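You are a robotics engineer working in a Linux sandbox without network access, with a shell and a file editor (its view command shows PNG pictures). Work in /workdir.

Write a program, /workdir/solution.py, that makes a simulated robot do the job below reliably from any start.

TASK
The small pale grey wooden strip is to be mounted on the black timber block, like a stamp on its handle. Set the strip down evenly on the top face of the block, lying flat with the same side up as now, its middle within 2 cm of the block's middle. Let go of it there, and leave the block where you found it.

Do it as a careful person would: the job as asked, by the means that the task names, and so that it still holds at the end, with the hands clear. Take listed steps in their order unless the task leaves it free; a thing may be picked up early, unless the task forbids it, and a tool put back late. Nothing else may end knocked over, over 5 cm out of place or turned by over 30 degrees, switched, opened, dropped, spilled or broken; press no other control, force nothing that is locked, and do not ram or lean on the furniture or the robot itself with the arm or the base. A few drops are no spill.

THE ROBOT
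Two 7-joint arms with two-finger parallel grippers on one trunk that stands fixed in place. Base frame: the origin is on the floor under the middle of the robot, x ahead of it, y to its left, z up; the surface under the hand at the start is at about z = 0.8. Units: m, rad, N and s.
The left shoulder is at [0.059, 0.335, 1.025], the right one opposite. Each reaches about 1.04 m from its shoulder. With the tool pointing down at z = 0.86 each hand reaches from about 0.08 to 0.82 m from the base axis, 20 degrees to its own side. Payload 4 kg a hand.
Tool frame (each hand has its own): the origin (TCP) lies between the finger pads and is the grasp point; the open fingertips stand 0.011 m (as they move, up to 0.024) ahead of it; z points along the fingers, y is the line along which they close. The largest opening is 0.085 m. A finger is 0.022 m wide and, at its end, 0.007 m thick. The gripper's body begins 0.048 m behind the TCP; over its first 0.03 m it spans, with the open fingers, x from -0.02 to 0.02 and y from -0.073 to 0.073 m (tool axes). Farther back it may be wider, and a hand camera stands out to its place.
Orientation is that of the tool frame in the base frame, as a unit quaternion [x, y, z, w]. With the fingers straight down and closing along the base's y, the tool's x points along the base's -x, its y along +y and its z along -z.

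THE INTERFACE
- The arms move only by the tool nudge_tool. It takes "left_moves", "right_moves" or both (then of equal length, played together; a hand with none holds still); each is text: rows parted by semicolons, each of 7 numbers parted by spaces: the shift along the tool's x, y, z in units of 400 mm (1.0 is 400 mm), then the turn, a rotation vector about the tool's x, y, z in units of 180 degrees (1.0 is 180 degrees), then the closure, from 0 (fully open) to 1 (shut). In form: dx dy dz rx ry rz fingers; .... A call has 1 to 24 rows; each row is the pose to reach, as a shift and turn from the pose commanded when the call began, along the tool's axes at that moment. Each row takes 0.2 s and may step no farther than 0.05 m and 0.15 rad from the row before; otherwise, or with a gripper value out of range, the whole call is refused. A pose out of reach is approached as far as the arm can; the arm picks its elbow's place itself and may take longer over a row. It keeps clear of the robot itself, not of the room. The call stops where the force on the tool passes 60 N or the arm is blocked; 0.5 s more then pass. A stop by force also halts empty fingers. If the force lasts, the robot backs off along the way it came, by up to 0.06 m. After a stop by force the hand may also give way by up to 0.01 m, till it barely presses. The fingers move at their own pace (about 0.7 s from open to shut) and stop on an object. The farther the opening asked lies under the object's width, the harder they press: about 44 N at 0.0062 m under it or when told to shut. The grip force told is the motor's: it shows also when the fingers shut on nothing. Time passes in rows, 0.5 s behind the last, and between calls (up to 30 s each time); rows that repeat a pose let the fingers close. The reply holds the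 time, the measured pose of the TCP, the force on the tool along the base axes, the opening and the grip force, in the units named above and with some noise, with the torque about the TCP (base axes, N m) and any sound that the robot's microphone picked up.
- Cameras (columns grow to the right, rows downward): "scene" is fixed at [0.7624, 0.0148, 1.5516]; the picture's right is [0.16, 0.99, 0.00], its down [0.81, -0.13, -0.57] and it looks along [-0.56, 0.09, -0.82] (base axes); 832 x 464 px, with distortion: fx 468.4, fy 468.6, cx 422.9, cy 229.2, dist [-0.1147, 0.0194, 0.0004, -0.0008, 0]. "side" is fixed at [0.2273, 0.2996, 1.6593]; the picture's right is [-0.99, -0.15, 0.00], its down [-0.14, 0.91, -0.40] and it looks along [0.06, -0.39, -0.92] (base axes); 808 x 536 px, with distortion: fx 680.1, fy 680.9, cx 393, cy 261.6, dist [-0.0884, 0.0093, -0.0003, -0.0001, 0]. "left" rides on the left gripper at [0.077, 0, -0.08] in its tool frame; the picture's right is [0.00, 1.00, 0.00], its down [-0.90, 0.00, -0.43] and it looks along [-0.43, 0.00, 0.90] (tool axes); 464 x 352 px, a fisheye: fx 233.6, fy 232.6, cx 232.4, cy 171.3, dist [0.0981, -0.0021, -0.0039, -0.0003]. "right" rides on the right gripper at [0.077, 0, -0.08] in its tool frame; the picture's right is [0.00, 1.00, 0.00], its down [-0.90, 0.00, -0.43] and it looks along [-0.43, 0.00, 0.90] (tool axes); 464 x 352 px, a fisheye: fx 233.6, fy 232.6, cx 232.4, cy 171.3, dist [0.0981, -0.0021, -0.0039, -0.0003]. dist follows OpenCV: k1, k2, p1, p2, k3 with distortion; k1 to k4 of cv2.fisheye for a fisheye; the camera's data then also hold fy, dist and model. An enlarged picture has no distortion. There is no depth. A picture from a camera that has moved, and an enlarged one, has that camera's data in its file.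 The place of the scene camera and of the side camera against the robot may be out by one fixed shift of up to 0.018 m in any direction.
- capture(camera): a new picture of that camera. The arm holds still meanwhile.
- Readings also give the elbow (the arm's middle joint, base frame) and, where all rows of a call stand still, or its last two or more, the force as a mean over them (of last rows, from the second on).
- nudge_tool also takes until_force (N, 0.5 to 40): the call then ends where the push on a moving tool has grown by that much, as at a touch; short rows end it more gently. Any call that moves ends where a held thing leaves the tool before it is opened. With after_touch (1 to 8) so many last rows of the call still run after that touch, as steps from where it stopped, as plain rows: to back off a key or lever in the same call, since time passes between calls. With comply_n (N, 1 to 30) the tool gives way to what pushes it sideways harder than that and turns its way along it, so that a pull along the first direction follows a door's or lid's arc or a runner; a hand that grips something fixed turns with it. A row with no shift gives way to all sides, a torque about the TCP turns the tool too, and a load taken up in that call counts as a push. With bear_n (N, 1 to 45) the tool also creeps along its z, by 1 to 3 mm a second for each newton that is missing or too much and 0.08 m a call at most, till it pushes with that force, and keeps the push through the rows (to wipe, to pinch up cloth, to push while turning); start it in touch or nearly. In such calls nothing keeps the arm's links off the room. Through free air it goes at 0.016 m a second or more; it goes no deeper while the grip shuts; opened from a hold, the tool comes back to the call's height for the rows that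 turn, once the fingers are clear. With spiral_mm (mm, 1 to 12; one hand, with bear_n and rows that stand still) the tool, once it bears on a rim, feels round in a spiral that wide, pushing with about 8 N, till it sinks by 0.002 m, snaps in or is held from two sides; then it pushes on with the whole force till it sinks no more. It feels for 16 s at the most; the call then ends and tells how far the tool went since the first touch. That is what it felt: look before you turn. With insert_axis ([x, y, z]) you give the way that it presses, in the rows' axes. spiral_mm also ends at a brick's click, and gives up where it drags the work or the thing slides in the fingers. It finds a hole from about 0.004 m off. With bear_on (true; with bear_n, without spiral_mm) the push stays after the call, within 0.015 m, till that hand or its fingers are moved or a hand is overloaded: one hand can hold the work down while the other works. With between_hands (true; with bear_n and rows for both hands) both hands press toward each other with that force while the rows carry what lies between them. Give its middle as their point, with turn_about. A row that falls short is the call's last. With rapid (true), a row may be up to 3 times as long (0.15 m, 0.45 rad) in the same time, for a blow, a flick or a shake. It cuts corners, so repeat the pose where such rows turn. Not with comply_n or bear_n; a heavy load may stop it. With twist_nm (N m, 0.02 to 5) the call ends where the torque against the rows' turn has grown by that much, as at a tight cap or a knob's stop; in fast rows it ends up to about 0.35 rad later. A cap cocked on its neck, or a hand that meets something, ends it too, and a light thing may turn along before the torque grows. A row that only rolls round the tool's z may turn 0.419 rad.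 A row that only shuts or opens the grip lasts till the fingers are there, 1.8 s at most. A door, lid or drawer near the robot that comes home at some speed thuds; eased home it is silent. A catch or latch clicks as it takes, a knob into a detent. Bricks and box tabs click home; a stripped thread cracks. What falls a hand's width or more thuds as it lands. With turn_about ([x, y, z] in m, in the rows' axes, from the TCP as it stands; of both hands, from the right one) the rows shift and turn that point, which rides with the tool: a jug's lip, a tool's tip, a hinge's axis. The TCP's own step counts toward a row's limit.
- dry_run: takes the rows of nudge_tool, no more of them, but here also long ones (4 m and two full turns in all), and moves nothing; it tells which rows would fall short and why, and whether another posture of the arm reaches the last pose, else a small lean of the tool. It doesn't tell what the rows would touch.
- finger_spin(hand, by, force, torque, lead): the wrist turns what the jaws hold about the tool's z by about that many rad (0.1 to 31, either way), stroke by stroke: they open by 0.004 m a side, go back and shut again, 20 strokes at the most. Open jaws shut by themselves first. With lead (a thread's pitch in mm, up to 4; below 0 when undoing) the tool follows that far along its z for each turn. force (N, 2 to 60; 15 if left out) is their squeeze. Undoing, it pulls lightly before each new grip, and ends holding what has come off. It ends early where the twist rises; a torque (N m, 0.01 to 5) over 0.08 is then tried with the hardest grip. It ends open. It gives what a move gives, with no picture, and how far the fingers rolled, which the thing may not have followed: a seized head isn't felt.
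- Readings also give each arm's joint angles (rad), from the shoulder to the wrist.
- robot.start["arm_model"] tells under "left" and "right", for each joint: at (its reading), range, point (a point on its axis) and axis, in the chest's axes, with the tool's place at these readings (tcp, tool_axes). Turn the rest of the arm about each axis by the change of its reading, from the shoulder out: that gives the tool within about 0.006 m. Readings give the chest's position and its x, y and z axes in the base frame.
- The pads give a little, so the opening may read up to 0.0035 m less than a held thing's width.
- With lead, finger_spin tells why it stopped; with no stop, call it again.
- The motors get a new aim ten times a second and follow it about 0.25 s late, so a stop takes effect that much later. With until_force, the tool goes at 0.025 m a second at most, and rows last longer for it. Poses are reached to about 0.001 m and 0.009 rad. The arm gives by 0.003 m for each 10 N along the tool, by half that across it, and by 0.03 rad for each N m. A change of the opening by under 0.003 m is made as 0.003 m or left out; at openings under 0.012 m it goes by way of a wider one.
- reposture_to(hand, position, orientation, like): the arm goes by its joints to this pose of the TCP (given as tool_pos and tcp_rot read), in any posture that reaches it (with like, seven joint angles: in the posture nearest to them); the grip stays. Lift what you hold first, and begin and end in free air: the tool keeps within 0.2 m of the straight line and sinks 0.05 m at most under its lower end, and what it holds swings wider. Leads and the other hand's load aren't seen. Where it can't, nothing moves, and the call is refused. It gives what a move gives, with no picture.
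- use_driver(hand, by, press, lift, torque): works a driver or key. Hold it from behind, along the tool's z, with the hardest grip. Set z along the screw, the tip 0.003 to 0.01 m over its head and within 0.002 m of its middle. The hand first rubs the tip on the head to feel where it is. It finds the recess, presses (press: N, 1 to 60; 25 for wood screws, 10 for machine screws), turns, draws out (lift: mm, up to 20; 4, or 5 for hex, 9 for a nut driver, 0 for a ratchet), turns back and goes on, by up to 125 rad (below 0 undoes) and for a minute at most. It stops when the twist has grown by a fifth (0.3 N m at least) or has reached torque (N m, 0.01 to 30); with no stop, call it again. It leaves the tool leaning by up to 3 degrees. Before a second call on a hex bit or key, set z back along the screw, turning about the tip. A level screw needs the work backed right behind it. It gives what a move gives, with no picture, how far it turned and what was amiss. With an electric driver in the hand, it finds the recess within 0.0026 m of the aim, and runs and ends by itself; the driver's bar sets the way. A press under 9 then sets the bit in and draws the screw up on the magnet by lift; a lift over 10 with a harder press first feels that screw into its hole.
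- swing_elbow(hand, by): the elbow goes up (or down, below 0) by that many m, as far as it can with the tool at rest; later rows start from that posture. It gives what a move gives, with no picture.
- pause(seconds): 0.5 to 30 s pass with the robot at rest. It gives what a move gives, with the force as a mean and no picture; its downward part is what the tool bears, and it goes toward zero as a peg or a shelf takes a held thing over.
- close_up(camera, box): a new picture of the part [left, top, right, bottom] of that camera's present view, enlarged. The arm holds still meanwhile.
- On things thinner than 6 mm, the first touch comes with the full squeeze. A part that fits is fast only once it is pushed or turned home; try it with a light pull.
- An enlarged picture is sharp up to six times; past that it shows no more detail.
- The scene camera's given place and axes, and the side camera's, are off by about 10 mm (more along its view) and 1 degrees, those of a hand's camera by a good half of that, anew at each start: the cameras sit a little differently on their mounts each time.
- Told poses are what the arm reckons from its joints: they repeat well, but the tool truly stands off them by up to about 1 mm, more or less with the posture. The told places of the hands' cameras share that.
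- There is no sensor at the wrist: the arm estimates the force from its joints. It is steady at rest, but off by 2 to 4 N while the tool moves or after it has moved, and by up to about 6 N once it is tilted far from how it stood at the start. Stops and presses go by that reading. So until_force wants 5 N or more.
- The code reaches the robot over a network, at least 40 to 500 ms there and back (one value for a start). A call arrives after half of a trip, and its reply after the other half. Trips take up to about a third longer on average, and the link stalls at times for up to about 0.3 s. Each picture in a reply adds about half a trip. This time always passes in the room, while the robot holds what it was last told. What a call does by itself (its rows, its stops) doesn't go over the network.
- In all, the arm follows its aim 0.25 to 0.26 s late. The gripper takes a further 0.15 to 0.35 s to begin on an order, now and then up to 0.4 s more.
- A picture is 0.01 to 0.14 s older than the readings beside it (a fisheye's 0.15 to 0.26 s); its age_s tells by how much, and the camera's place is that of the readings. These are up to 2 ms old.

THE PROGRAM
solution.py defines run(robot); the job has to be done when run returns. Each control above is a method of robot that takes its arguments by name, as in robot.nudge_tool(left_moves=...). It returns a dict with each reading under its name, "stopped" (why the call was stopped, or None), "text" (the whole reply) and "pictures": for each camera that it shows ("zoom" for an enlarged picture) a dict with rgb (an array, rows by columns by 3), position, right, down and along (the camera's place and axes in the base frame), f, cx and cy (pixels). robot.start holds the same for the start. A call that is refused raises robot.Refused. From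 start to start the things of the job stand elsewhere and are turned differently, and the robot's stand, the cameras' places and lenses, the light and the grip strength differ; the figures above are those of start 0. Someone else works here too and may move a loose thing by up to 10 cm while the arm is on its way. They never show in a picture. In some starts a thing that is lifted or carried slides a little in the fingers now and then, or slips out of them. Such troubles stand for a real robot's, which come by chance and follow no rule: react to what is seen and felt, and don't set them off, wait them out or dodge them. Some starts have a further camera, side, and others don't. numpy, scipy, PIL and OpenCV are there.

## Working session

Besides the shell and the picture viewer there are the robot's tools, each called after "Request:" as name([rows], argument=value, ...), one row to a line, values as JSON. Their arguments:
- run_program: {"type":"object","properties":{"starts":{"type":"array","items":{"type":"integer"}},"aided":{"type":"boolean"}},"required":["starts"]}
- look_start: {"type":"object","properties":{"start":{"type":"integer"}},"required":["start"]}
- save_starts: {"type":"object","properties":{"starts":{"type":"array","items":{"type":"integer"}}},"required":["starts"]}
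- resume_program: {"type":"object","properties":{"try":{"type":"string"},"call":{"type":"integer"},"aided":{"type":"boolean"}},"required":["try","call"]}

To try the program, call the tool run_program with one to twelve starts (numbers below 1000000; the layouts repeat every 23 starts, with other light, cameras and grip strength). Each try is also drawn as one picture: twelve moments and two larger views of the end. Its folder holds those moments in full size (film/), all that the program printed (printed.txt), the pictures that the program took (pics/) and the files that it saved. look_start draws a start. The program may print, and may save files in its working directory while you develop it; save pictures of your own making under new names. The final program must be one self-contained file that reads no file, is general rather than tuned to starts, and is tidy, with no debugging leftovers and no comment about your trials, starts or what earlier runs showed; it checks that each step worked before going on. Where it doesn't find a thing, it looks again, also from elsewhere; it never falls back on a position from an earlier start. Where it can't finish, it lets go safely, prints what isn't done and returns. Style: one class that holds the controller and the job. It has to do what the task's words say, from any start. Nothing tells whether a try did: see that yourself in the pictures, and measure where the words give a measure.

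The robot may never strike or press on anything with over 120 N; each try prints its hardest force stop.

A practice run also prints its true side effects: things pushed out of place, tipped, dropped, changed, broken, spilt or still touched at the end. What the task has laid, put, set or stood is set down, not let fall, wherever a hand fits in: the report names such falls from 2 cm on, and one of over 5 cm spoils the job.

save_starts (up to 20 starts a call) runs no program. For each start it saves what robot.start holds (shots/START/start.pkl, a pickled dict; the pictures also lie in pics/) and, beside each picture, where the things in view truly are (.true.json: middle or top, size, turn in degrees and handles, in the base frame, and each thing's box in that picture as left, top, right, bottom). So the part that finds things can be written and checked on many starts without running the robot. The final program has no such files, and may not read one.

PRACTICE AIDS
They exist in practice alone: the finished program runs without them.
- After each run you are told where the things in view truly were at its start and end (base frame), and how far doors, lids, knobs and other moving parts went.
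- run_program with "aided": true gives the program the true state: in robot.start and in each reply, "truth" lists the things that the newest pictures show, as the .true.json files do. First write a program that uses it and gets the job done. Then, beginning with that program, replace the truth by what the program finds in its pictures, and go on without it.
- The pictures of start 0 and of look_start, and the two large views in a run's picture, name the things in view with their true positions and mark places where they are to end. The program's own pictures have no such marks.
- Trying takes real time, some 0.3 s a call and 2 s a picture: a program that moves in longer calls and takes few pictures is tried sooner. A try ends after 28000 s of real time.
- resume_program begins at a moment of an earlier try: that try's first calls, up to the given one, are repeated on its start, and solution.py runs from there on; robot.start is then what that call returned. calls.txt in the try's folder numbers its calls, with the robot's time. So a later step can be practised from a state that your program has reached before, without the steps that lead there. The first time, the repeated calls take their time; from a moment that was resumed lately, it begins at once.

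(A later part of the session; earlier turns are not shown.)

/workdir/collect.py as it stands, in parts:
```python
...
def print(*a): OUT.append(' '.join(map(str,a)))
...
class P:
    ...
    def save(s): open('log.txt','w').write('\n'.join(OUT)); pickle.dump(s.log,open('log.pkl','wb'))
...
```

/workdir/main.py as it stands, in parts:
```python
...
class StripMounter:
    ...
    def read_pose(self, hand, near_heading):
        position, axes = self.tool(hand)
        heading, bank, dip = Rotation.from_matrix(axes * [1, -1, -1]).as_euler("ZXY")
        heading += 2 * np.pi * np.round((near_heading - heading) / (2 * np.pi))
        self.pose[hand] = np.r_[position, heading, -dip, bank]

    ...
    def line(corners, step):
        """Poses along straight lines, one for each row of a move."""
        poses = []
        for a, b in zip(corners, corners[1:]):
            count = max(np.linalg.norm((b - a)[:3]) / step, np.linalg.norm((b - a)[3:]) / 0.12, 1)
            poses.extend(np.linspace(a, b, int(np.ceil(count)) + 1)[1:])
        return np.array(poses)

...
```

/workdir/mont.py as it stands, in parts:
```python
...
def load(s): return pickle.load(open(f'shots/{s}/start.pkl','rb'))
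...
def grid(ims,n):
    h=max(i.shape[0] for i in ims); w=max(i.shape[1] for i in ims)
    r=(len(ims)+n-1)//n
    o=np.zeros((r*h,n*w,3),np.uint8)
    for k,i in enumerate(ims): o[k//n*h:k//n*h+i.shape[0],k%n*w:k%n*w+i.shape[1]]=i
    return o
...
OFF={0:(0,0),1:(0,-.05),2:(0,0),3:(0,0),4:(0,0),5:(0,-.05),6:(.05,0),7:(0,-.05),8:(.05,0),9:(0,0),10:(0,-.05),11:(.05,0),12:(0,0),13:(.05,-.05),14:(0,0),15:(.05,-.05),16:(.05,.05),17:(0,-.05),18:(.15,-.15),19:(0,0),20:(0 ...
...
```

```bash
cd /workdir && cat runs/024_start77/log.txt; echo; ls runs/024_start77; ls runs | tail -70 | tr '\n' ' '; echo; grep -h "^move" runs/021_*/log.txt | head -0; for d in runs/021_* runs/012_*; do echo $d; grep "^move" $d/log.txt | head -2 | cut -c1-330; done
```

```text
move [[ 0.4046 -0.1792  1.1019 -3.1456  0.      0.    ]] -> False at [ 0.4044 -0.1791  1.1019 -3.1456 -0.      0.002 ] t=1.9 gap=0.0851 F=[-0.2, -0.6, 0.4]  
move [[ 0.24   -0.1792  1.08   -3.1456  0.      0.    ] [ 0.22   -0.4     1.08   -4.0456  0.      0.    ]] -> True at [ 0.2215 -0.3856  1.0809 -3.991   0.002   0.0053] t=6.6 gap=0.0851 F=[-1.1, 0.5, 0.2] stopped in row 15 (right hand): the arm was blocked; the commanded pose is now the measure 
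move [[ 0.2215 -0.4256  1.0809 -3.991   0.      0.    ]] -> False at [ 0.2229 -0.4211  1.0825 -3.9849 -0.0096  0.0264] t=8.5 gap=0.0851 F=[-0.2, 0.1, 0.5]  
move [[ 0.24   -0.4256  1.08   -3.991   0.      0.    ] [ 0.22   -0.4256  1.08   -4.891   0.      0.    ]] -> True at [ 0.2294 -0.4263  1.0805 -4.0001 -0.0154  0.0193] t=10.4 gap=0.0851 F=[-1.2, 2.7, -0.6] stopped in row 2 (right hand): the arm was blocked (upper arm on something outside); the c 
move [[ 0.2294 -0.4663  1.0805 -4.0001  0.      0.    ]] -> True at [ 0.2303 -0.4651  1.0819 -4.0002 -0.0179  0.0248] t=13.5 gap=0.0851 F=[-0.6, 0.6, -1.5] stopped in row 6 (right hand): the arm was blocked (upper arm on something outside); the c 
calls.txt
dev.pkl
film
film.png
log.txt
pics
printed.txt
solution.py
007_start21 007_start25 007_start27 007_start29 007_start30 007_start31 007_start32 007_start33 007_start35 007_start37 008_start24 008_start38 008_start41 009_start24 010_start24 011_start24 012_start46 012_start47 012_start48 012_start49 012_start50 012_start51 012_start52 012_start53 012_start54 012_start55 012_start56 012_start57 014_start48 015_start54 016_start54 017_start24 017_start46 017_start48 017_start53 018_start10 018_start3 018_start6 018_start9 019_start10 019_start3 019_start6 020_start10 020_start3 020_start4 020_start8 021_start58 021_start59 021_start60 021_start61 021_start62 021_start63 021_start64 021_start65 021_start66 021_start67 021_start68 022_start69 022_start70 022_start71 022_start72 022_start73 022_start74 022_start75 022_start76 022_start77 022_start78 022_start79 022_start80 024_start77 
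runs/021_start58
move [[ 0.3387 -0.1241  1.0512 -3.1416  0.      0.    ]] -> False at [ 0.3381 -0.1245  1.0514 -3.1416 -0.      0.    ] t=1.8 gap=0.0851 F=[0.1, -0.2, 0.2]  
move [[ 0.24   -0.1241  1.08   -3.1416  0.      0.    ] [ 0.22   -0.4     1.08   -4.0416  0.      0.    ]] -> False at [ 0.22   -0.3999  1.0801 -4.042   0.0027 -0.0009] t=5.7 gap=0.0851 F=[-1.3, -0.5, -1.7]  
runs/021_start59
move [[ 0.4346 -0.1107  1.1017 -3.1416  0.      0.    ]] -> False at [ 0.4344 -0.1107  1.1022 -3.1436  0.002   0.002 ] t=1.8 gap=0.0853 F=[0.0, 0.0, 0.0]  
move [[ 0.24   -0.1107  1.08   -3.1416  0.      0.    ] [ 0.22   -0.4     1.08   -4.0416  0.      0.    ]] -> False at [ 0.2206 -0.3994  1.0805 -4.0394 -0.      0.    ] t=6.8 gap=0.0853 F=[-0.5, 0.0, -0.1]  
runs/021_start60
move [[ 0.3188 -0.1595  1.0988 -3.1476  0.      0.    ]] -> False at [ 0.3189 -0.1593  1.0987 -3.1476  0.002  -0.002 ] t=1.9 gap=0.0852 F=[-0.4, 0.1, -0.1]  
move [[ 0.24   -0.1595  1.08   -3.1476  0.      0.    ] [ 0.22   -0.4     1.08   -4.0476  0.      0.    ]] -> False at [ 0.2198 -0.4     1.0797 -4.0465 -0.0045  0.0001] t=5.6 gap=0.0852 F=[0.2, 0.4, -0.1]  
runs/021_start61
move [[ 0.425  -0.1355  1.088  -3.1416  0.      0.    ]] -> False at [ 0.4248 -0.135   1.0882 -3.1436 -0.      0.    ] t=1.8 gap=0.0852 F=[0.0, -0.1, 0.0]  
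move [[ 0.24   -0.1355  1.08   -3.1416  0.      0.    ] [ 0.22   -0.4     1.08   -4.0416  0.      0.    ]] -> False at [ 0.2202 -0.4011  1.0797 -4.0394 -0.0017  0.0036] t=6.0 gap=0.0852 F=[1.5, 1.8, -2.2]  
runs/021_start62
move [[ 0.3601 -0.0693  1.0673 -3.1396  0.      0.    ]] -> False at [ 0.3595 -0.0691  1.0679 -3.1436  0.     -0.002 ] t=1.8 gap=0.0851 F=[0.0, -0.1, 0.1]  
move [[ 0.24   -0.0693  1.08   -3.1396  0.      0.    ] [ 0.22   -0.4     1.08   -4.0396  0.      0.    ]] -> False at [ 0.2196 -0.4     1.0797 -4.0394 -0.0063 -0.0053] t=6.8 gap=0.0851 F=[-1.2, -0.1, 0.1]  
runs/021_start63
move [[ 0.4232 -0.5044  1.0503  3.1416  0.      0.    ]] -> False at [ 0.4229 -0.5049  1.0501  3.1416 -0.      0.    ] t=1.8 gap=0.0852 F=[0.2, 0.8, -0.1]  
move [[ 0.24   -0.5044  1.08    3.1416  0.      0.    ] [ 0.22   -0.5044  1.08    3.1416  0.      0.    ]] -> False at [ 0.2198 -0.5041  1.0801  3.1416 -0.      0.    ] t=4.4 gap=0.0852 F=[-0.9, 0.5, 0.2]  
runs/021_start64
move [[ 0.501  -0.632   1.0259  3.1436  0.      0.    ]] -> False at [ 0.5004 -0.632   1.0259  3.1436  0.002  -0.    ] t=1.8 gap=0.0853 F=[-0.4, 0.2, 0.3]  
move [[ 0.24   -0.632   1.08    3.1436  0.      0.    ] [ 0.22   -0.632   1.08    3.1436  0.      0.    ]] -> False at [ 0.2201 -0.6314  1.0792  3.1436 -0.002   0.002 ] t=4.9 gap=0.0853 F=[-0.2, -0.3, -0.1]  
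runs/021_start65
move [[ 0.3453 -0.1097  1.0975 -3.1416  0.      0.    ]] -> False at [ 0.345  -0.1101  1.0972 -3.1456 -0.      0.    ] t=1.8 gap=0.0852 F=[0.0, 0.1, 0.5]  
move [[ 0.24   -0.1097  1.08   -3.1416  0.      0.    ] [ 0.22   -0.4     1.08   -4.0416  0.      0.    ]] -> False at [ 0.221  -0.4009  1.0802 -4.0349  0.0018  0.0009] t=5.7 gap=0.0852 F=[-0.2, 1.0, 1.7]  
runs/021_start66
move [[ 0.4321 -0.118   1.1023 -3.1416  0.      0.    ]] -> False at [ 0.4318 -0.1177  1.1018 -3.1436 -0.      0.    ] t=1.8 gap=0.0852 F=[0.0, 0.1, 0.1]  
move [[ 0.24   -0.118   1.08   -3.1416  0.      0.    ] [ 0.22   -0.4     1.08   -4.0416  0.      0.    ]] -> False at [ 0.2209 -0.3999  1.0799 -4.0376 -0.0018 -0.0009] t=6.8 gap=0.0852 F=[-0.2, 0.3, -0.5]  
runs/021_start67
move [[ 0.3746  0.0067  1.0449 -3.1416  0.      0.    ]] -> False at [ 0.3744  0.0067  1.0449 -3.1416 -0.      0.    ] t=1.9 gap=0.0851 F=[-0.3, 0.1, 0.0]  
move [[ 0.24    0.0067  1.08   -3.1416  0.      0.    ] [ 0.22   -0.4     1.08   -4.0416  0.      0.    ]] -> False at [ 0.2199 -0.399   1.0805 -4.0438 -0.0035  0.0027] t=7.7 gap=0.0851 F=[-0.1, -1.5, 0.3]  
runs/021_start68
move [[ 0.4506 -0.0501  1.0219 -3.1356  0.      0.    ]] -> False at [ 0.4507 -0.0495  1.0217 -3.1356  0.004   0.004 ] t=1.9 gap=0.0853 F=[0.0, 0.0, -0.1]  
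move [[ 0.24   -0.0501  1.08   -3.1356  0.      0.    ] [ 0.22   -0.4     1.08   -4.0356  0.      0.    ]] -> False at [ 0.2205 -0.3996  1.0807 -4.0394 -0.0045  0.0001] t=7.8 gap=0.0853 F=[0.6, 0.7, 0.1]  
runs/012_start46
move [[ 0.24   -0.1391  1.08   -3.1416  0.    ] [ 0.22   -0.4     1.08   -4.0416  0.    ]] -> True at [ 0.5127 -0.131   1.0325 -3.0081 -0.0758] t=1.5 gap=0.0852 F=[0.2, -0.1, -0.6] stopped in row 5 (right hand): the arm was blocked (hand on something outside); the comman 
runs/012_start47
move [[ 0.24   -0.4906  1.08    3.1416  0.    ] [ 0.22   -0.4906  1.08    3.1416  0.    ]] -> False at [ 0.2201 -0.4903  1.0801  3.1416  0.    ] t=3.0 gap=0.0853 F=[0.0, 0.5, -0.4]  
move [[ 0.4   0.12  1.06 -2.8   0.  ]] -> False at [ 0.4004  0.1199  1.0602 -2.8021 -0.0036] t=5.3 gap=0.0341 F=[-0.4, -0.9, -0.7]  
runs/012_start48
move [[ 0.24   -0.0903  1.08   -3.1416  0.    ] [ 0.22   -0.4     1.08   -4.0416  0.    ]] -> False at [ 0.2206 -0.3994  1.0799 -4.0367 -0.0018] t=6.1 gap=0.0853 F=[0.1, 0.2, -0.3]  
move [[ 0.4   0.12  1.06 -2.8   0.  ]] -> False at [ 0.3995  0.12    1.0594 -2.8021 -0.0003] t=8.7 gap=0.0341 F=[0.3, -0.2, -1.0]  
runs/012_start49
move [[ 0.24   -0.1932  1.08   -3.1416  0.    ] [ 0.22   -0.4     1.08   -4.0416  0.    ]] -> False at [ 0.2195 -0.4002  1.0802 -4.042   0.0009] t=3.5 gap=0.0851 F=[-0.5, -0.2, -0.4]  
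move [[ 0.4   0.12  1.06 -2.8   0.  ]] -> False at [ 0.3992  0.1201  1.0605 -2.7998  0.0039] t=5.7 gap=0.0346 F=[-0.6, -0.7, 0.8]  
runs/012_start50
move [[ 0.24   -0.1926  1.08   -3.1436  0.    ] [ 0.22   -0.4     1.08   -4.0436  0.    ]] -> False at [ 0.2197 -0.4002  1.0798 -4.0438 -0.0009] t=3.4 gap=0.0853 F=[0.3, -0.1, -0.2]  
move [[ 0.4   0.12  1.06 -2.8   0.  ]] -> False at [ 0.3995  0.1201  1.0596 -2.7978  0.0003] t=5.0 gap=0.034 F=[-0.1, 0.7, 0.8]  
runs/012_start51
move [[ 0.24   -0.1323  1.08   -3.1416  0.    ] [ 0.22   -0.4     1.08   -4.0416  0.    ]] -> False at [ 0.2207 -0.4002  1.0801 -4.0438 -0.0018] t=5.3 gap=0.0852 F=[-0.6, 1.1, -0.7]  
move [[ 0.42  0.1   1.06 -0.26  0.26]] -> False at [ 0.4202  0.0994  1.06   -0.2613  0.2593] t=12.7 gap=0.0339 F=[1.1, -0.3, -0.5]  
runs/012_start52
move [[ 0.24   -0.1956  1.08   -3.1416  0.    ] [ 0.22   -0.4     1.08   -4.0416  0.    ]] -> False at [ 0.2191 -0.4007  1.0799 -4.042   0.0009] t=3.9 gap=0.0853 F=[-0.3, -0.1, -0.6]  
move [[ 0.4   0.12  1.06 -2.8   0.  ]] -> False at [ 0.3998  0.1205  1.0599 -2.8021  0.0016] t=5.9 gap=0.0336 F=[0.5, -1.3, -0.1]  
runs/012_start53
move [[ 0.24   -0.1603  1.08   -3.1416  0.    ] [ 0.22   -0.4     1.08   -4.0416  0.    ]] -> False at [ 0.2199 -0.4001  1.0799 -4.042  -0.0017] t=4.3 gap=0.0851 F=[0.0, 0.0, 0.1]  
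move [[ 0.4   0.12  1.06 -2.8   0.  ]] -> False at [ 0.3999  0.1195  1.0595 -2.7958 -0.0043] t=6.9 gap=0.0337 F=[-0.2, 0.4, 1.0]  
runs/012_start54
move [[ 0.24   -0.2113  1.08   -3.1416  0.    ] [ 0.22   -0.4     1.08   -4.0416  0.    ]] -> False at [ 0.2195 -0.3999  1.0801 -4.0412  0.0009] t=4.2 gap=0.0851 F=[-0.5, 0.5, 0.0]  
move [[ 0.4   0.12  1.06 -2.8   0.  ]] -> False at [ 0.4002  0.1199  1.0596 -2.8021 -0.0003] t=5.9 gap=0.034 F=[1.0, -0.4, 0.8]  
runs/012_start55
move [[ 0.24   -0.1511  1.08   -3.1396  0.    ] [ 0.22   -0.4     1.08   -4.0396  0.    ]] -> False at [ 0.219  -0.4002  1.0805 -4.0394 -0.0018] t=3.6 gap=0.0852 F=[0.7, 0.1, -0.3]  
move [[ 0.4   0.12  1.06 -2.8   0.  ]] -> False at [ 0.3992  0.1204  1.0602 -2.7958 -0.0039] t=5.3 gap=0.0336 F=[0.3, -0.1, 0.1]  
runs/012_start56
move [[ 0.24   -0.1631  1.08   -3.1416  0.    ] [ 0.22   -0.4     1.08   -4.0416  0.    ]] -> False at [ 0.2192 -0.3998  1.08   -4.0394  0.0009] t=4.0 gap=0.0851 F=[0.1, 0.8, 0.8]  
move [[ 0.4   0.12  1.06 -2.8   0.  ]] -> False at [ 0.3996  0.1197  1.0599 -2.7998  0.0003] t=5.7 gap=0.034 F=[-0.9, 0.1, 1.1]  
runs/012_start57
move [[ 0.24   -0.1464  1.08   -3.1396  0.    ] [ 0.22   -0.4     1.08   -4.0396  0.    ]] -> False at [ 0.2189 -0.4005  1.0804 -4.042   0.    ] t=4.3 gap=0.0852 F=[-0.6, -0.5, -0.6]  
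move [[ 0.4   0.12  1.06 -2.8   0.  ]] -> False at [ 0.4002  0.1197  1.0601 -2.8041  0.0003] t=6.7 gap=0.0341 F=[-1.5, -0.2, -0.2]  
```

```bash
cd /workdir && cat mont.py; ls shots; python - <<'E'
import pickle,glob,numpy as np
rows=[]
for f in glob.glob('shots/*/start.pkl'):
    s=pickle.load(open(f,'rb')); n=int(f.split('/')[1])
    rows.append((n%23,n,s['right_tool_pos'],s['right_elbow'],np.round(s['right_joint angles'],2).tolist(),s['left_tool_pos'],s['left_elbow']))
for r in sorted(rows): print(*r[:5])
E
```

```text
import pickle,json,sys,numpy as np,cv2
def load(s): return pickle.load(open(f'shots/{s}/start.pkl','rb'))
def truth(s,c): return {t['name']:t for t in json.load(open(f'shots/{s}/pics/000_{c}.true.json'))['things']}
def grid(ims,n):
    h=max(i.shape[0] for i in ims); w=max(i.shape[1] for i in ims)
    r=(len(ims)+n-1)//n
    o=np.zeros((r*h,n*w,3),np.uint8)
    for k,i in enumerate(ims): o[k//n*h:k//n*h+i.shape[0],k%n*w:k%n*w+i.shape[1]]=i
    return o
if __name__=='__main__':
    c=sys.argv[1]; ims=[]
    for s in map(int,sys.argv[3:]):
        im=load(s)['pictures'][c]['rgb'][...,::-1].copy()
        cv2.putText(im,str(s),(5,20),0,.7,(0,255,255),2); ims.append(im)
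    cv2.imwrite('v/m.png',grid(ims,int(sys.argv[2])))
OFF={0:(0,0),1:(0,-.05),2:(0,0),3:(0,0),4:(0,0),5:(0,-.05),6:(.05,0),7:(0,-.05),8:(.05,0),9:(0,0),10:(0,-.05),11:(.05,0),12:(0,0),13:(.05,-.05),14:(0,0),15:(.05,-.05),16:(.05,.05),17:(0,-.05),18:(.15,-.15),19:(0,0),20:(0,-.05),21:(0,0),22:(.05,.05)}
def alltruth(s):
    T={}
    for c in load(s)['pictures']: T.update(truth(s,c))
    return T
def corners(t,L,W):
    a=np.radians(t['yaw']); u=np.array([np.cos(a),np.sin(a)]); v=np.array([-u[1],u[0]])
    return np.array([t['centre'][:2]+i*L/2*u+j*W/2*v for i,j in((1,1),(1,-1),(-1,-1),(-1,1))])
0
1
10
11
12
13
14
15
16
17
18
19
2
20
21
22
23
24
25
26
27
28
29
3
30
31
32
33
34
35
36
37
38
39
4
46
48
5
6
7
77
8
9
0 0 [0.3617, -0.1043, 1.0037] [0.1499, -0.303, 1.435] [0.35, 0.23, -0.35, 1.75, 0.09, 1.17, 2.41]
0 23 [0.4471, -0.1078, 1.0508] [0.2161, -0.314, 1.415] [0.14, 0.39, -0.56, 1.42, 0.21, 1.39, 2.43]
0 46 [0.5257, -0.1391, 1.0234] [0.2851, -0.3369, 1.38] [-0.0, 0.57, -0.69, 1.28, 0.36, 1.41, 2.48]
1 1 [0.4405, -0.4344, 1.0781] [0.1819, -0.258, 1.4211] [0.6, 0.33, 1.21, 1.56, -0.31, 1.47, -2.52]
1 24 [0.4048, -0.3629, 1.0922] [0.1541, -0.5501, 1.3711] [1.93, -0.62, 1.31, 1.65, 0.6, 1.66, 2.52]
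2 2 [0.4435, -0.1218, 1.0775] [0.202, -0.321, 1.4209] [0.1, 0.35, -0.57, 1.38, 0.19, 1.46, 2.47]
2 25 [0.4559, -0.0627, 1.0904] [0.199, -0.244, 1.4129] [0.58, 0.4, -0.01, 1.22, 0.0, 1.53, 2.55]
2 48 [0.4509, -0.0903, 1.0508] [0.218, -0.2941, 1.4129] [0.26, 0.4, -0.44, 1.38, 0.17, 1.4, 2.44]
3 3 [0.3317, -0.1777, 1.0202] [0.085, -0.3349, 1.4448] [0.05, 0.06, -0.48, 1.89, 0.03, 1.2, 2.6]
3 26 [0.3515, -0.1344, 1.0825] [0.108, -0.3271, 1.4429] [0.19, 0.12, -0.46, 1.63, 0.05, 1.41, 2.49]
4 4 [0.3526, -0.1321, 0.997] [0.1401, -0.323, 1.4381] [0.16, 0.2, -0.51, 1.83, 0.11, 1.13, 2.43]
4 27 [0.3488, -0.1411, 1.0377] [0.1191, -0.3329, 1.4421] [0.06, 0.15, -0.6, 1.76, 0.09, 1.26, 2.47]
5 5 [0.4419, -0.1267, 1.0482] [0.2092, -0.3299, 1.4179] [0.04, 0.37, -0.64, 1.47, 0.22, 1.37, 2.44]
5 28 [0.4397, -0.1355, 1.0706] [0.2019, -0.3379, 1.421] [-0.01, 0.35, -0.7, 1.43, 0.23, 1.44, 2.46]
6 6 [0.4318, -0.1577, 1.1021] [0.176, -0.3399, 1.4288] [-0.03, 0.29, -0.64, 1.4, 0.17, 1.51, 2.54]
6 29 [0.4406, -0.1307, 1.07] [0.207, -0.3381, 1.419] [-0.0, 0.37, -0.71, 1.42, 0.24, 1.44, 2.44]
7 7 [0.3482, -0.143, 1.0927] [0.0961, -0.3271, 1.444] [0.24, 0.09, -0.37, 1.62, 0.03, 1.44, 2.53]
7 30 [0.4481, -0.1043, 1.0652] [0.2039, -0.2981, 1.419] [0.26, 0.36, -0.4, 1.38, 0.14, 1.43, 2.49]
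8 8 [0.3981, -0.2298, 1.1024] [0.1551, -0.4299, 1.4229] [-0.73, 0.35, -1.4, 1.55, 0.34, 1.53, 2.48]
8 31 [0.4334, -0.1532, 1.1021] [0.1791, -0.337, 1.4289] [-0.0, 0.3, -0.62, 1.39, 0.17, 1.51, 2.54]
8 77 [0.4046, -0.2192, 1.1019] [0.162, -0.4188, 1.4229] [-0.64, 0.34, -1.31, 1.52, 0.33, 1.53, 2.47]
9 9 [0.354, -0.1277, 1.0693] [0.1161, -0.323, 1.4421] [0.22, 0.14, -0.43, 1.65, 0.06, 1.37, 2.48]
9 32 [0.3576, -0.1173, 1.0111] [0.1422, -0.3152, 1.4372] [0.26, 0.21, -0.44, 1.77, 0.09, 1.19, 2.42]
10 10 [0.3442, -0.1514, 1.0779] [0.0941, -0.333, 1.4441] [0.1, 0.09, -0.5, 1.68, 0.04, 1.39, 2.54]
10 33 [0.3452, -0.1497, 1.0299] [0.1129, -0.336, 1.4421] [0.01, 0.13, -0.62, 1.8, 0.08, 1.24, 2.49]
11 11 [0.431, -0.1615, 1.1026] [0.1769, -0.3469, 1.4292] [-0.08, 0.29, -0.7, 1.4, 0.19, 1.51, 2.53]
11 34 [0.4286, -0.1667, 1.102] [0.1731, -0.3491, 1.43] [-0.11, 0.28, -0.71, 1.42, 0.18, 1.51, 2.54]
12 12 [0.3307, -0.1795, 1.0204] [0.0831, -0.3351, 1.4452] [0.06, 0.06, -0.47, 1.89, 0.03, 1.2, 2.61]
12 35 [0.3495, -0.1397, 1.0293] [0.1208, -0.3299, 1.4409] [0.1, 0.15, -0.55, 1.78, 0.09, 1.24, 2.47]
13 13 [0.424, -0.1782, 1.1019] [0.1742, -0.3679, 1.4279] [-0.26, 0.3, -0.89, 1.44, 0.23, 1.51, 2.52]
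13 36 [0.4019, -0.222, 1.1018] [0.1331, -0.3821, 1.436] [-0.52, 0.22, -1.03, 1.54, 0.19, 1.49, 2.63]
14 14 [0.3183, -0.2004, 1.0412] [0.0528, -0.3399, 1.4449] [0.46, -0.03, -0.0, 1.9, 0.0, 1.26, 2.68]
14 37 [0.3257, -0.1885, 1.0668] [0.0569, -0.337, 1.4458] [0.49, -0.01, 0.0, 1.81, 0.0, 1.35, 2.66]
15 15 [0.4054, -0.2171, 1.1014] [0.164, -0.4181, 1.423] [-0.63, 0.34, -1.3, 1.52, 0.33, 1.52, 2.47]
15 38 [0.4246, -0.1766, 1.0971] [0.1819, -0.377, 1.4252] [-0.3, 0.33, -0.98, 1.45, 0.27, 1.51, 2.47]
16 16 [0.3599, -0.1091, 0.9999] [0.1532, -0.3109, 1.4352] [0.26, 0.23, -0.45, 1.78, 0.11, 1.16, 2.39]
16 39 [0.4291, -0.1646, 1.0781] [0.182, -0.356, 1.4271] [-0.15, 0.31, -0.78, 1.48, 0.22, 1.44, 2.5]
17 17 [0.418, -0.4348, 1.0858] [0.1469, -0.2782, 1.4332] [0.62, 0.23, 1.16, 1.6, -0.21, 1.45, -2.59]
18 18 [0.4821, -0.5778, 1.0438] [0.2488, -0.3719, 1.3992] [-0.18, 0.47, 0.57, 1.31, -0.25, 1.43, -2.4]
19 19 [0.3397, -0.162, 1.0385] [0.0931, -0.3319, 1.444] [0.11, 0.09, -0.46, 1.81, 0.04, 1.26, 2.56]
20 20 [0.4441, -0.1185, 1.0693] [0.201, -0.3142, 1.421] [0.16, 0.35, -0.5, 1.4, 0.17, 1.43, 2.49]
21 21 [0.5374, -0.0808, 1.002] [0.299, -0.2779, 1.367] [0.24, 0.63, -0.46, 1.19, 0.26, 1.39, 2.47]
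22 22 [0.3568, -0.122, 1.0763] [0.1199, -0.323, 1.4411] [0.22, 0.15, -0.46, 1.61, 0.07, 1.39, 2.46]
```

```bash
cd /workdir && python - <<'E'
from PIL import Image
import glob
fs=['runs/024_start77/film/'+sorted(__import__('os').listdir('runs/024_start77/film'))[i] for i in (0,11)]+['shots/77/pics/000_side.png','shots/77/pics/000_right.png']
ims=[Image.open(f).convert('RGB') for f in fs]
W=840;H=540
M=Image.new('RGB',(2*W,2*H))
for i,im in enumerate(ims): M.paste(im,((i%2)*W,(i//2)*H))
M.save('v/m.png')
E
```

```text
(no output)
```

View /workdir/v/m.png

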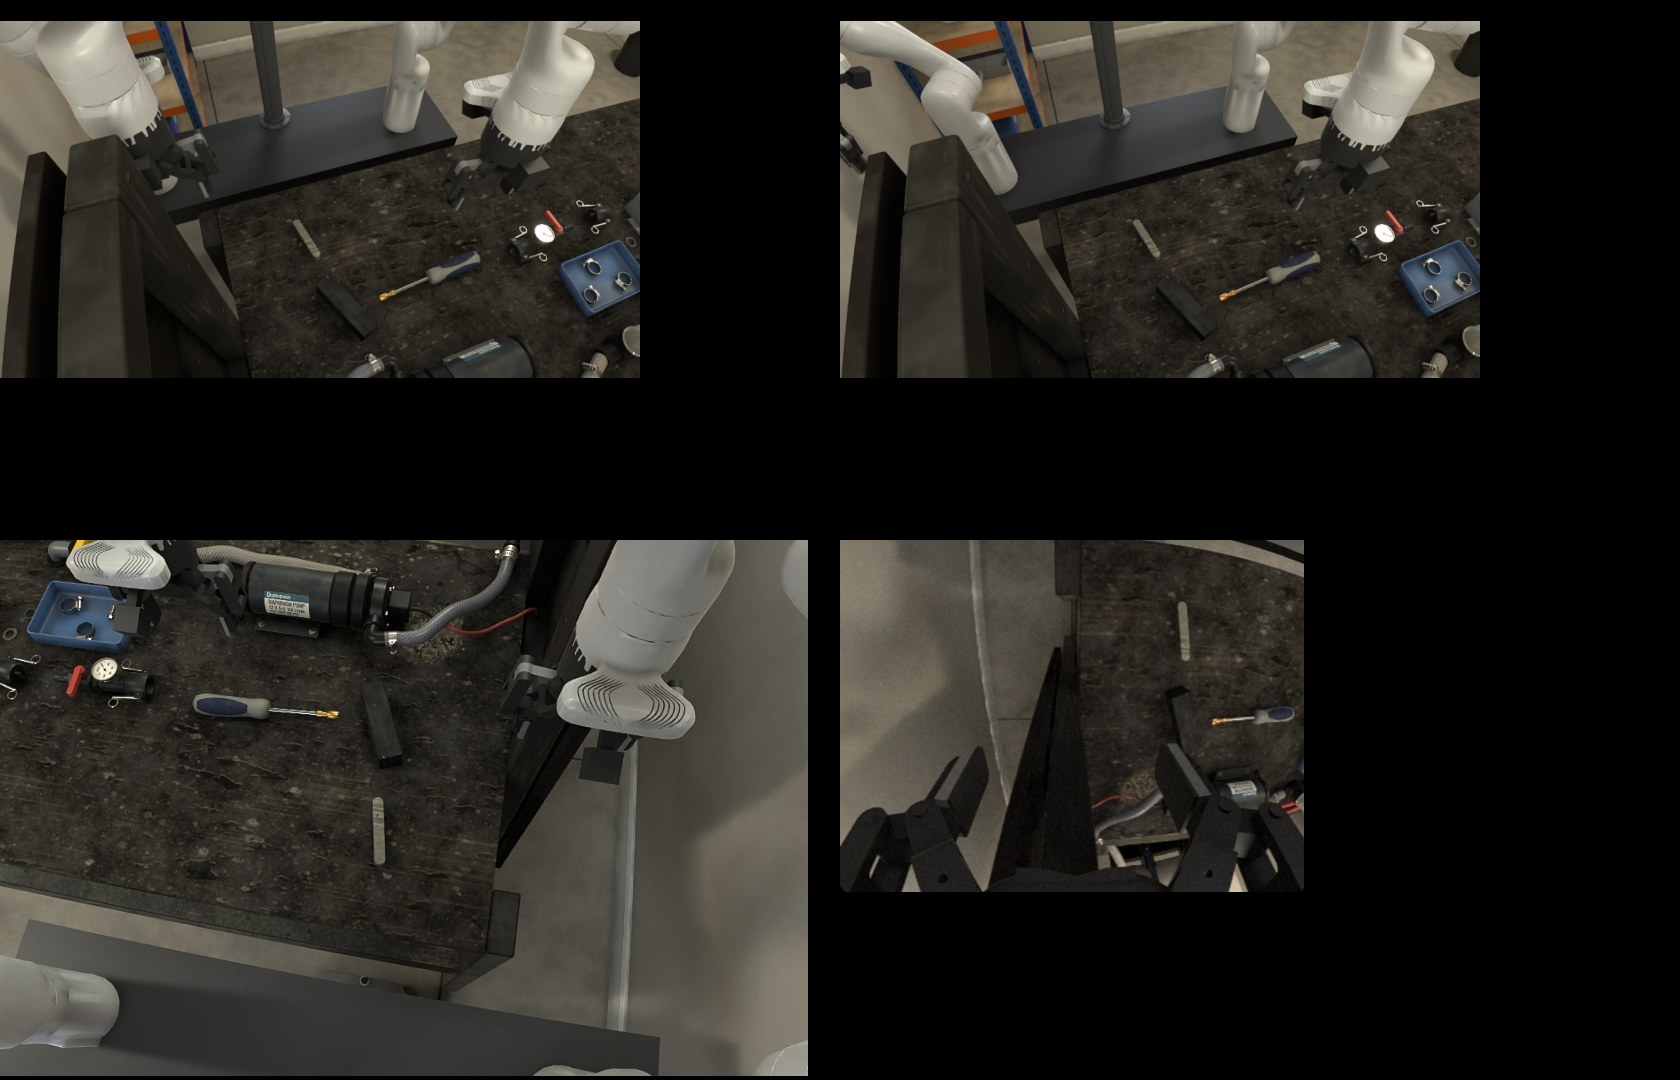

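```bash
cd /workdir && python - <<'E'
import pickle,glob,numpy as np,os
from mont import OFF
rows=[]
for f in sorted(glob.glob('runs/0[12]*/dev.pkl')):
    P=pickle.load(open(f,'rb')); n=int(f.split('/')[1].split('start')[1])
    if not P: continue
    l=P[0]['last']
    rows.append((n%23,n,OFF[n%23],l['right_tool_pos'],l['right_elbow'],np.round(l['right_joint angles'],2).tolist()))
seen=set()
for r in sorted(rows):
    if r[1] in seen: continue
    seen.add(r[1]); print(*r)
E
python - <<'E'
import pickle,numpy as np,cv2
from mont import *
import os
os.chdir('/workdir')
# floor rectification (z=0) from the side or right camera
def proj(p,P):
    A=np.stack([p['right'],p['down'],p['along']],1); r=(P-np.array(p['position']))@A
    K=np.array([[p['f'],0,p['cx']],[0,p['fy'],p['cy']],[0,0,1.]])
    if 'fish' in str(p.get('model')):
        q,_=cv2.fisheye.projectPoints(r.reshape(-1,1,3),np.zeros(3),np.zeros(3),K,np.array(p['dist'][:4],float))
    else: q,_=cv2.projectPoints(r.reshape(-1,1,3),np.zeros(3),np.zeros(3),K,np.array(p['dist'],float))
    return q.reshape(P.shape[:2]+(2,)).astype(np.float32)
x,y=np.meshgrid(np.arange(1.0,-0.4,-0.005),np.arange(-0.2,-1.4,-0.005),indexing='ij')
P=np.stack([x,y,0*x],-1)
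ims=[]
for s in (77,8,31,0,23,1,24,16,22,18,13,17,6,11,15,39,7,10):
    im=cv2.remap(load(s)['pictures']['right']['rgb'][...,::-1].copy(),proj(load(s)['pictures']['right'],P),None,1)
    im=np.clip(im*1.4,0,255).astype(np.uint8)
    for k in range(0,240,20): cv2.line(im,(k,270),(k,280),(0,255,255) if k%100 else (0,0,255))
    cv2.putText(im,f'{s} {OFF[s%23]}',(5,20),0,.5,(0,255,255),1); ims.append(im)
cv2.imwrite('v/m.png',grid(ims,6))
E
```

```text
0 46 (0, 0) [0.2197, -0.3998, 1.0801] [-0.0709, -0.2851, 1.4222] [-0.37, -0.34, 0.02, 2.01, 0.01, 1.47, 2.64]
1 24 (0, -0.05) [0.2207, -0.4023, 1.0803] [-0.0672, -0.5247, 1.3748] [0.96, -0.6, 0.66, 2.02, 0.35, 1.61, 1.85]
1 47 (0, -0.05) [0.2202, -0.4903, 1.0801] [-0.0739, -0.3819, 1.4199] [0.32, -0.36, 0.75, 1.94, 0.24, 1.47, -2.77]
2 48 (0, 0) [0.2205, -0.4003, 1.0801] [-0.086, -0.338, 1.419] [0.02, -0.36, 0.26, 2.02, 0.09, 1.48, 2.47]
3 3 (0, 0) [0.2208, -0.4007, 1.0796] [-0.0751, -0.3041, 1.422] [-0.23, -0.34, 0.12, 2.01, 0.04, 1.47, 2.58]
3 49 (0, 0) [0.2194, -0.4001, 1.0801] [-0.0859, -0.3369, 1.4191] [0.01, -0.36, 0.26, 2.02, 0.09, 1.48, 2.47]
4 4 (0, 0) [0.2199, -0.4001, 1.0797] [-0.0829, -0.318, 1.42] [-0.12, -0.35, 0.18, 2.02, 0.06, 1.47, 2.53]
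4 50 (0, 0) [0.2197, -0.4, 1.0798] [-0.0918, -0.3661, 1.4159] [0.2, -0.38, 0.36, 2.02, 0.14, 1.48, 2.37]
5 51 (0, -0.05) [0.2207, -0.4001, 1.0801] [-0.069, -0.2811, 1.422] [-0.4, -0.34, 0.01, 2.01, 0.0, 1.46, 2.65]
6 6 (0.05, 0) [0.2201, -0.4003, 1.0799] [-0.0741, -0.2899, 1.4219] [-0.33, -0.34, 0.05, 2.01, 0.02, 1.46, 2.62]
6 52 (0.05, 0) [0.2194, -0.4003, 1.0799] [-0.053, -0.2471, 1.4208] [-0.67, -0.34, -0.15, 2.01, -0.05, 1.47, 2.78]
7 53 (0, -0.05) [0.2199, -0.4, 1.0798] [-0.06, -0.2602, 1.4221] [-0.56, -0.33, -0.09, 2.01, -0.03, 1.47, 2.72]
8 8 (0.05, 0) [0.2204, -0.3995, 1.0806] [-0.035, -0.5779, 1.3521] [-1.87, 0.69, -2.4, 1.99, 0.46, 1.68, 1.65]
8 54 (0.05, 0) [0.2195, -0.3997, 1.0801] [-0.057, -0.2529, 1.4219] [-0.62, -0.34, -0.12, 2.01, -0.04, 1.47, 2.75]
9 9 (0, 0) [0.2202, -0.401, 1.0802] [-0.084, -0.3291, 1.4199] [-0.05, -0.35, 0.23, 2.01, 0.08, 1.47, 2.5]
9 55 (0, 0) [0.2189, -0.4001, 1.0806] [-0.0771, -0.296, 1.4209] [-0.28, -0.34, 0.09, 2.01, 0.03, 1.47, 2.6]
10 10 (0, -0.05) [0.2207, -0.4008, 1.0798] [-0.0788, -0.313, 1.4218] [-0.16, -0.34, 0.16, 2.01, 0.06, 1.47, 2.55]
10 56 (0, -0.05) [0.2192, -0.3998, 1.08] [-0.064, -0.2691, 1.4219] [-0.5, -0.34, -0.04, 2.01, -0.02, 1.47, 2.7]
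11 57 (0.05, 0) [0.2191, -0.4002, 1.0805] [-0.067, -0.2739, 1.422] [-0.45, -0.34, -0.02, 2.01, -0.0, 1.47, 2.68]
12 58 (0, 0) [0.2201, -0.3997, 1.0801] [-0.084, -0.3309, 1.4199] [-0.03, -0.35, 0.24, 2.01, 0.08, 1.48, 2.48]
13 59 (0.05, -0.05) [0.2206, -0.3994, 1.0804] [-0.0742, -0.2939, 1.4219] [-0.3, -0.34, 0.07, 2.01, 0.02, 1.47, 2.61]
14 60 (0, 0) [0.2198, -0.3999, 1.0797] [-0.0929, -0.3779, 1.4139] [0.27, -0.4, 0.4, 2.02, 0.15, 1.49, 2.32]
15 61 (0.05, -0.05) [0.2203, -0.4009, 1.0798] [-0.0628, -0.269, 1.4219] [-0.5, -0.33, -0.05, 2.01, -0.01, 1.46, 2.7]
16 62 (0.05, 0.05) [0.2197, -0.4, 1.0797] [-0.087, -0.3291, 1.4191] [-0.05, -0.36, 0.23, 2.02, 0.08, 1.47, 2.5]
17 63 (0, -0.05) [0.22, -0.504, 1.0801] [-0.0599, -0.3661, 1.4258] [0.23, -0.31, 0.76, 1.92, 0.22, 1.45, -2.66]
18 64 (0.15, -0.15) [0.2203, -0.6314, 1.0792] [0.088, -0.3509, 1.4439] [-0.46, 0.07, 0.69, 1.69, -0.05, 1.39, -1.99]
19 65 (0, 0) [0.221, -0.4006, 1.0803] [-0.0829, -0.3279, 1.4212] [-0.06, -0.35, 0.22, 2.01, 0.08, 1.47, 2.5]
20 66 (0, -0.05) [0.221, -0.4, 1.08] [-0.073, -0.29, 1.4221] [-0.33, -0.34, 0.05, 2.01, 0.02, 1.46, 2.62]
21 67 (0, 0) [0.22, -0.3989, 1.0805] [-0.0929, -0.412, 1.408] [0.46, -0.43, 0.48, 2.02, 0.2, 1.51, 2.22]
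22 68 (0.05, 0.05) [0.2205, -0.3994, 1.0806] [-0.0858, -0.3311, 1.4188] [-0.03, -0.36, 0.23, 2.02, 0.08, 1.47, 2.48]
```

View /workdir/v/m.png

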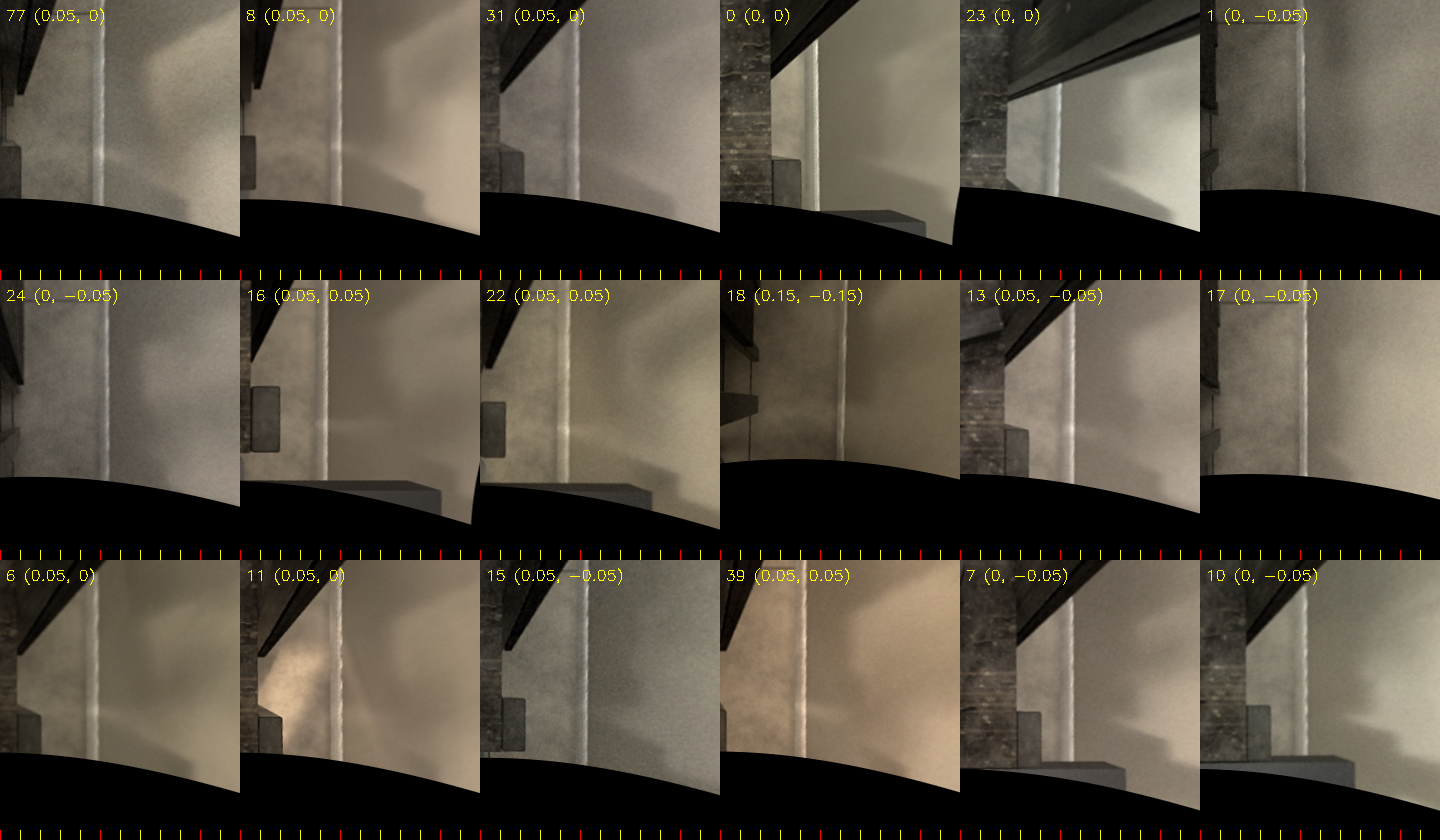

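Request:
save_starts(starts=[1020,1043,1066,1027,1050,1073,1028,1051,1074,1034,1057,1080,1013,1036,1059,1029,1052,1030,1053,1076])

```text
shots/1020: start.pkl, pics/000_scene.true.json, pics/000_right.true.json, pics/000_left.true.json, pics/000_side.true.json
shots/1043: start.pkl, pics/000_scene.true.json, pics/000_right.true.json, pics/000_left.true.json, pics/000_side.true.json
shots/1066: start.pkl, pics/000_scene.true.json, pics/000_right.true.json, pics/000_left.true.json, pics/000_side.true.json
shots/1027: start.pkl, pics/000_scene.true.json, pics/000_right.true.json, pics/000_left.true.json, pics/000_side.true.json
shots/1050: start.pkl, pics/000_scene.true.json, pics/000_right.true.json, pics/000_left.true.json, pics/000_side.true.json
shots/1073: start.pkl, pics/000_scene.true.json, pics/000_right.true.json, pics/000_left.true.json, pics/000_side.true.json
shots/1028: start.pkl, pics/000_scene.true.json, pics/000_right.true.json, pics/000_left.true.json, pics/000_side.true.json
shots/1051: start.pkl, pics/000_scene.true.json, pics/000_right.true.json, pics/000_left.true.json, pics/000_side.true.json
shots/1074: start.pkl, pics/000_scene.true.json, pics/000_right.true.json, pics/000_left.true.json, pics/000_side.true.json
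shots/1034: start.pkl, pics/000_scene.true.json, pics/000_right.true.json, pics/000_left.true.json, pics/000_side.true.json
shots/1057: start.pkl, pics/000_scene.true.json, pics/000_right.true.json, pics/000_left.true.json, pics/000_side.true.json
shots/1080: start.pkl, pics/000_scene.true.json, pics/000_right.true.json, pics/000_left.true.json, pics/000_side.true.json
shots/1013: start.pkl, pics/000_scene.true.json, pics/000_right.true.json, pics/000_left.true.json, pics/000_side.true.json
shots/1036: start.pkl, pics/000_scene.true.json, pics/000_right.true.json, pics/000_left.true.json, pics/000_side.true.json
shots/1059: start.pkl, pics/000_scene.true.json, pics/000_right.true.json, pics/000_left.true.json, pics/000_side.true.json
shots/1029: start.pkl, pics/000_scene.true.json, pics/000_right.true.json, pics/000_left.true.json, pics/000_side.true.json
shots/1052: start.pkl, pics/000_scene.true.json, pics/000_right.true.json, pics/000_left.true.json, pics/000_side.true.json
shots/1030: start.pkl, pics/000_scene.true.json, pics/000_right.true.json, pics/000_left.true.json, pics/000_side.true.json
shots/1053: start.pkl, pics/000_scene.true.json, pics/000_right.true.json, pics/000_left.true.json, pics/000_side.true.json
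shots/1076: start.pkl, pics/000_scene.true.json, pics/000_right.true.json, pics/000_left.true.json, pics/000_side.true.json
```

Request:
save_starts(starts=[1089,1112,1097,1120,1103,1126,1082,1105,1075,1098,1099,1122,1018,1041,1023,1046,1025,1048,1019,1032])

```text
shots/1089: start.pkl, pics/000_scene.true.json, pics/000_right.true.json, pics/000_left.true.json, pics/000_side.true.json
shots/1112: start.pkl, pics/000_scene.true.json, pics/000_right.true.json, pics/000_left.true.json, pics/000_side.true.json
shots/1097: start.pkl, pics/000_scene.true.json, pics/000_right.true.json, pics/000_left.true.json, pics/000_side.true.json
shots/1120: start.pkl, pics/000_scene.true.json, pics/000_right.true.json, pics/000_left.true.json, pics/000_side.true.json
shots/1103: start.pkl, pics/000_scene.true.json, pics/000_right.true.json, pics/000_left.true.json, pics/000_side.true.json
shots/1126: start.pkl, pics/000_scene.true.json, pics/000_right.true.json, pics/000_left.true.json, pics/000_side.true.json
shots/1082: start.pkl, pics/000_scene.true.json, pics/000_right.true.json, pics/000_left.true.json, pics/000_side.true.json
shots/1105: start.pkl, pics/000_scene.true.json, pics/000_right.true.json, pics/000_left.true.json, pics/000_side.true.json
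shots/1075: start.pkl, pics/000_scene.true.json, pics/000_right.true.json, pics/000_left.true.json, pics/000_side.true.json
shots/1098: start.pkl, pics/000_scene.true.json, pics/000_right.true.json, pics/000_left.true.json, pics/000_side.true.json
shots/1099: start.pkl, pics/000_scene.true.json, pics/000_right.true.json, pics/000_left.true.json, pics/000_side.true.json
shots/1122: start.pkl, pics/000_scene.true.json, pics/000_right.true.json, pics/000_left.true.json, pics/000_side.true.json
shots/1018: start.pkl, pics/000_scene.true.json, pics/000_right.true.json, pics/000_left.true.json, pics/000_side.true.json
shots/1041: start.pkl, pics/000_scene.true.json, pics/000_right.true.json, pics/000_left.true.json, pics/000_side.true.json
shots/1023: start.pkl, pics/000_scene.true.json, pics/000_right.true.json, pics/000_left.true.json, pics/000_side.true.json
shots/1046: start.pkl, pics/000_scene.true.json, pics/000_right.true.json, pics/000_left.true.json, pics/000_side.true.json
shots/1025: start.pkl, pics/000_scene.true.json, pics/000_right.true.json, pics/000_left.true.json, pics/000_side.true.json
shots/1048: start.pkl, pics/000_scene.true.json, pics/000_right.true.json, pics/000_left.true.json, pics/000_side.true.json
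shots/1019: start.pkl, pics/000_scene.true.json, pics/000_right.true.json, pics/000_left.true.json, pics/000_side.true.json
shots/1032: start.pkl, pics/000_scene.true.json, pics/000_right.true.json, pics/000_left.true.json, pics/000_side.true.json
```

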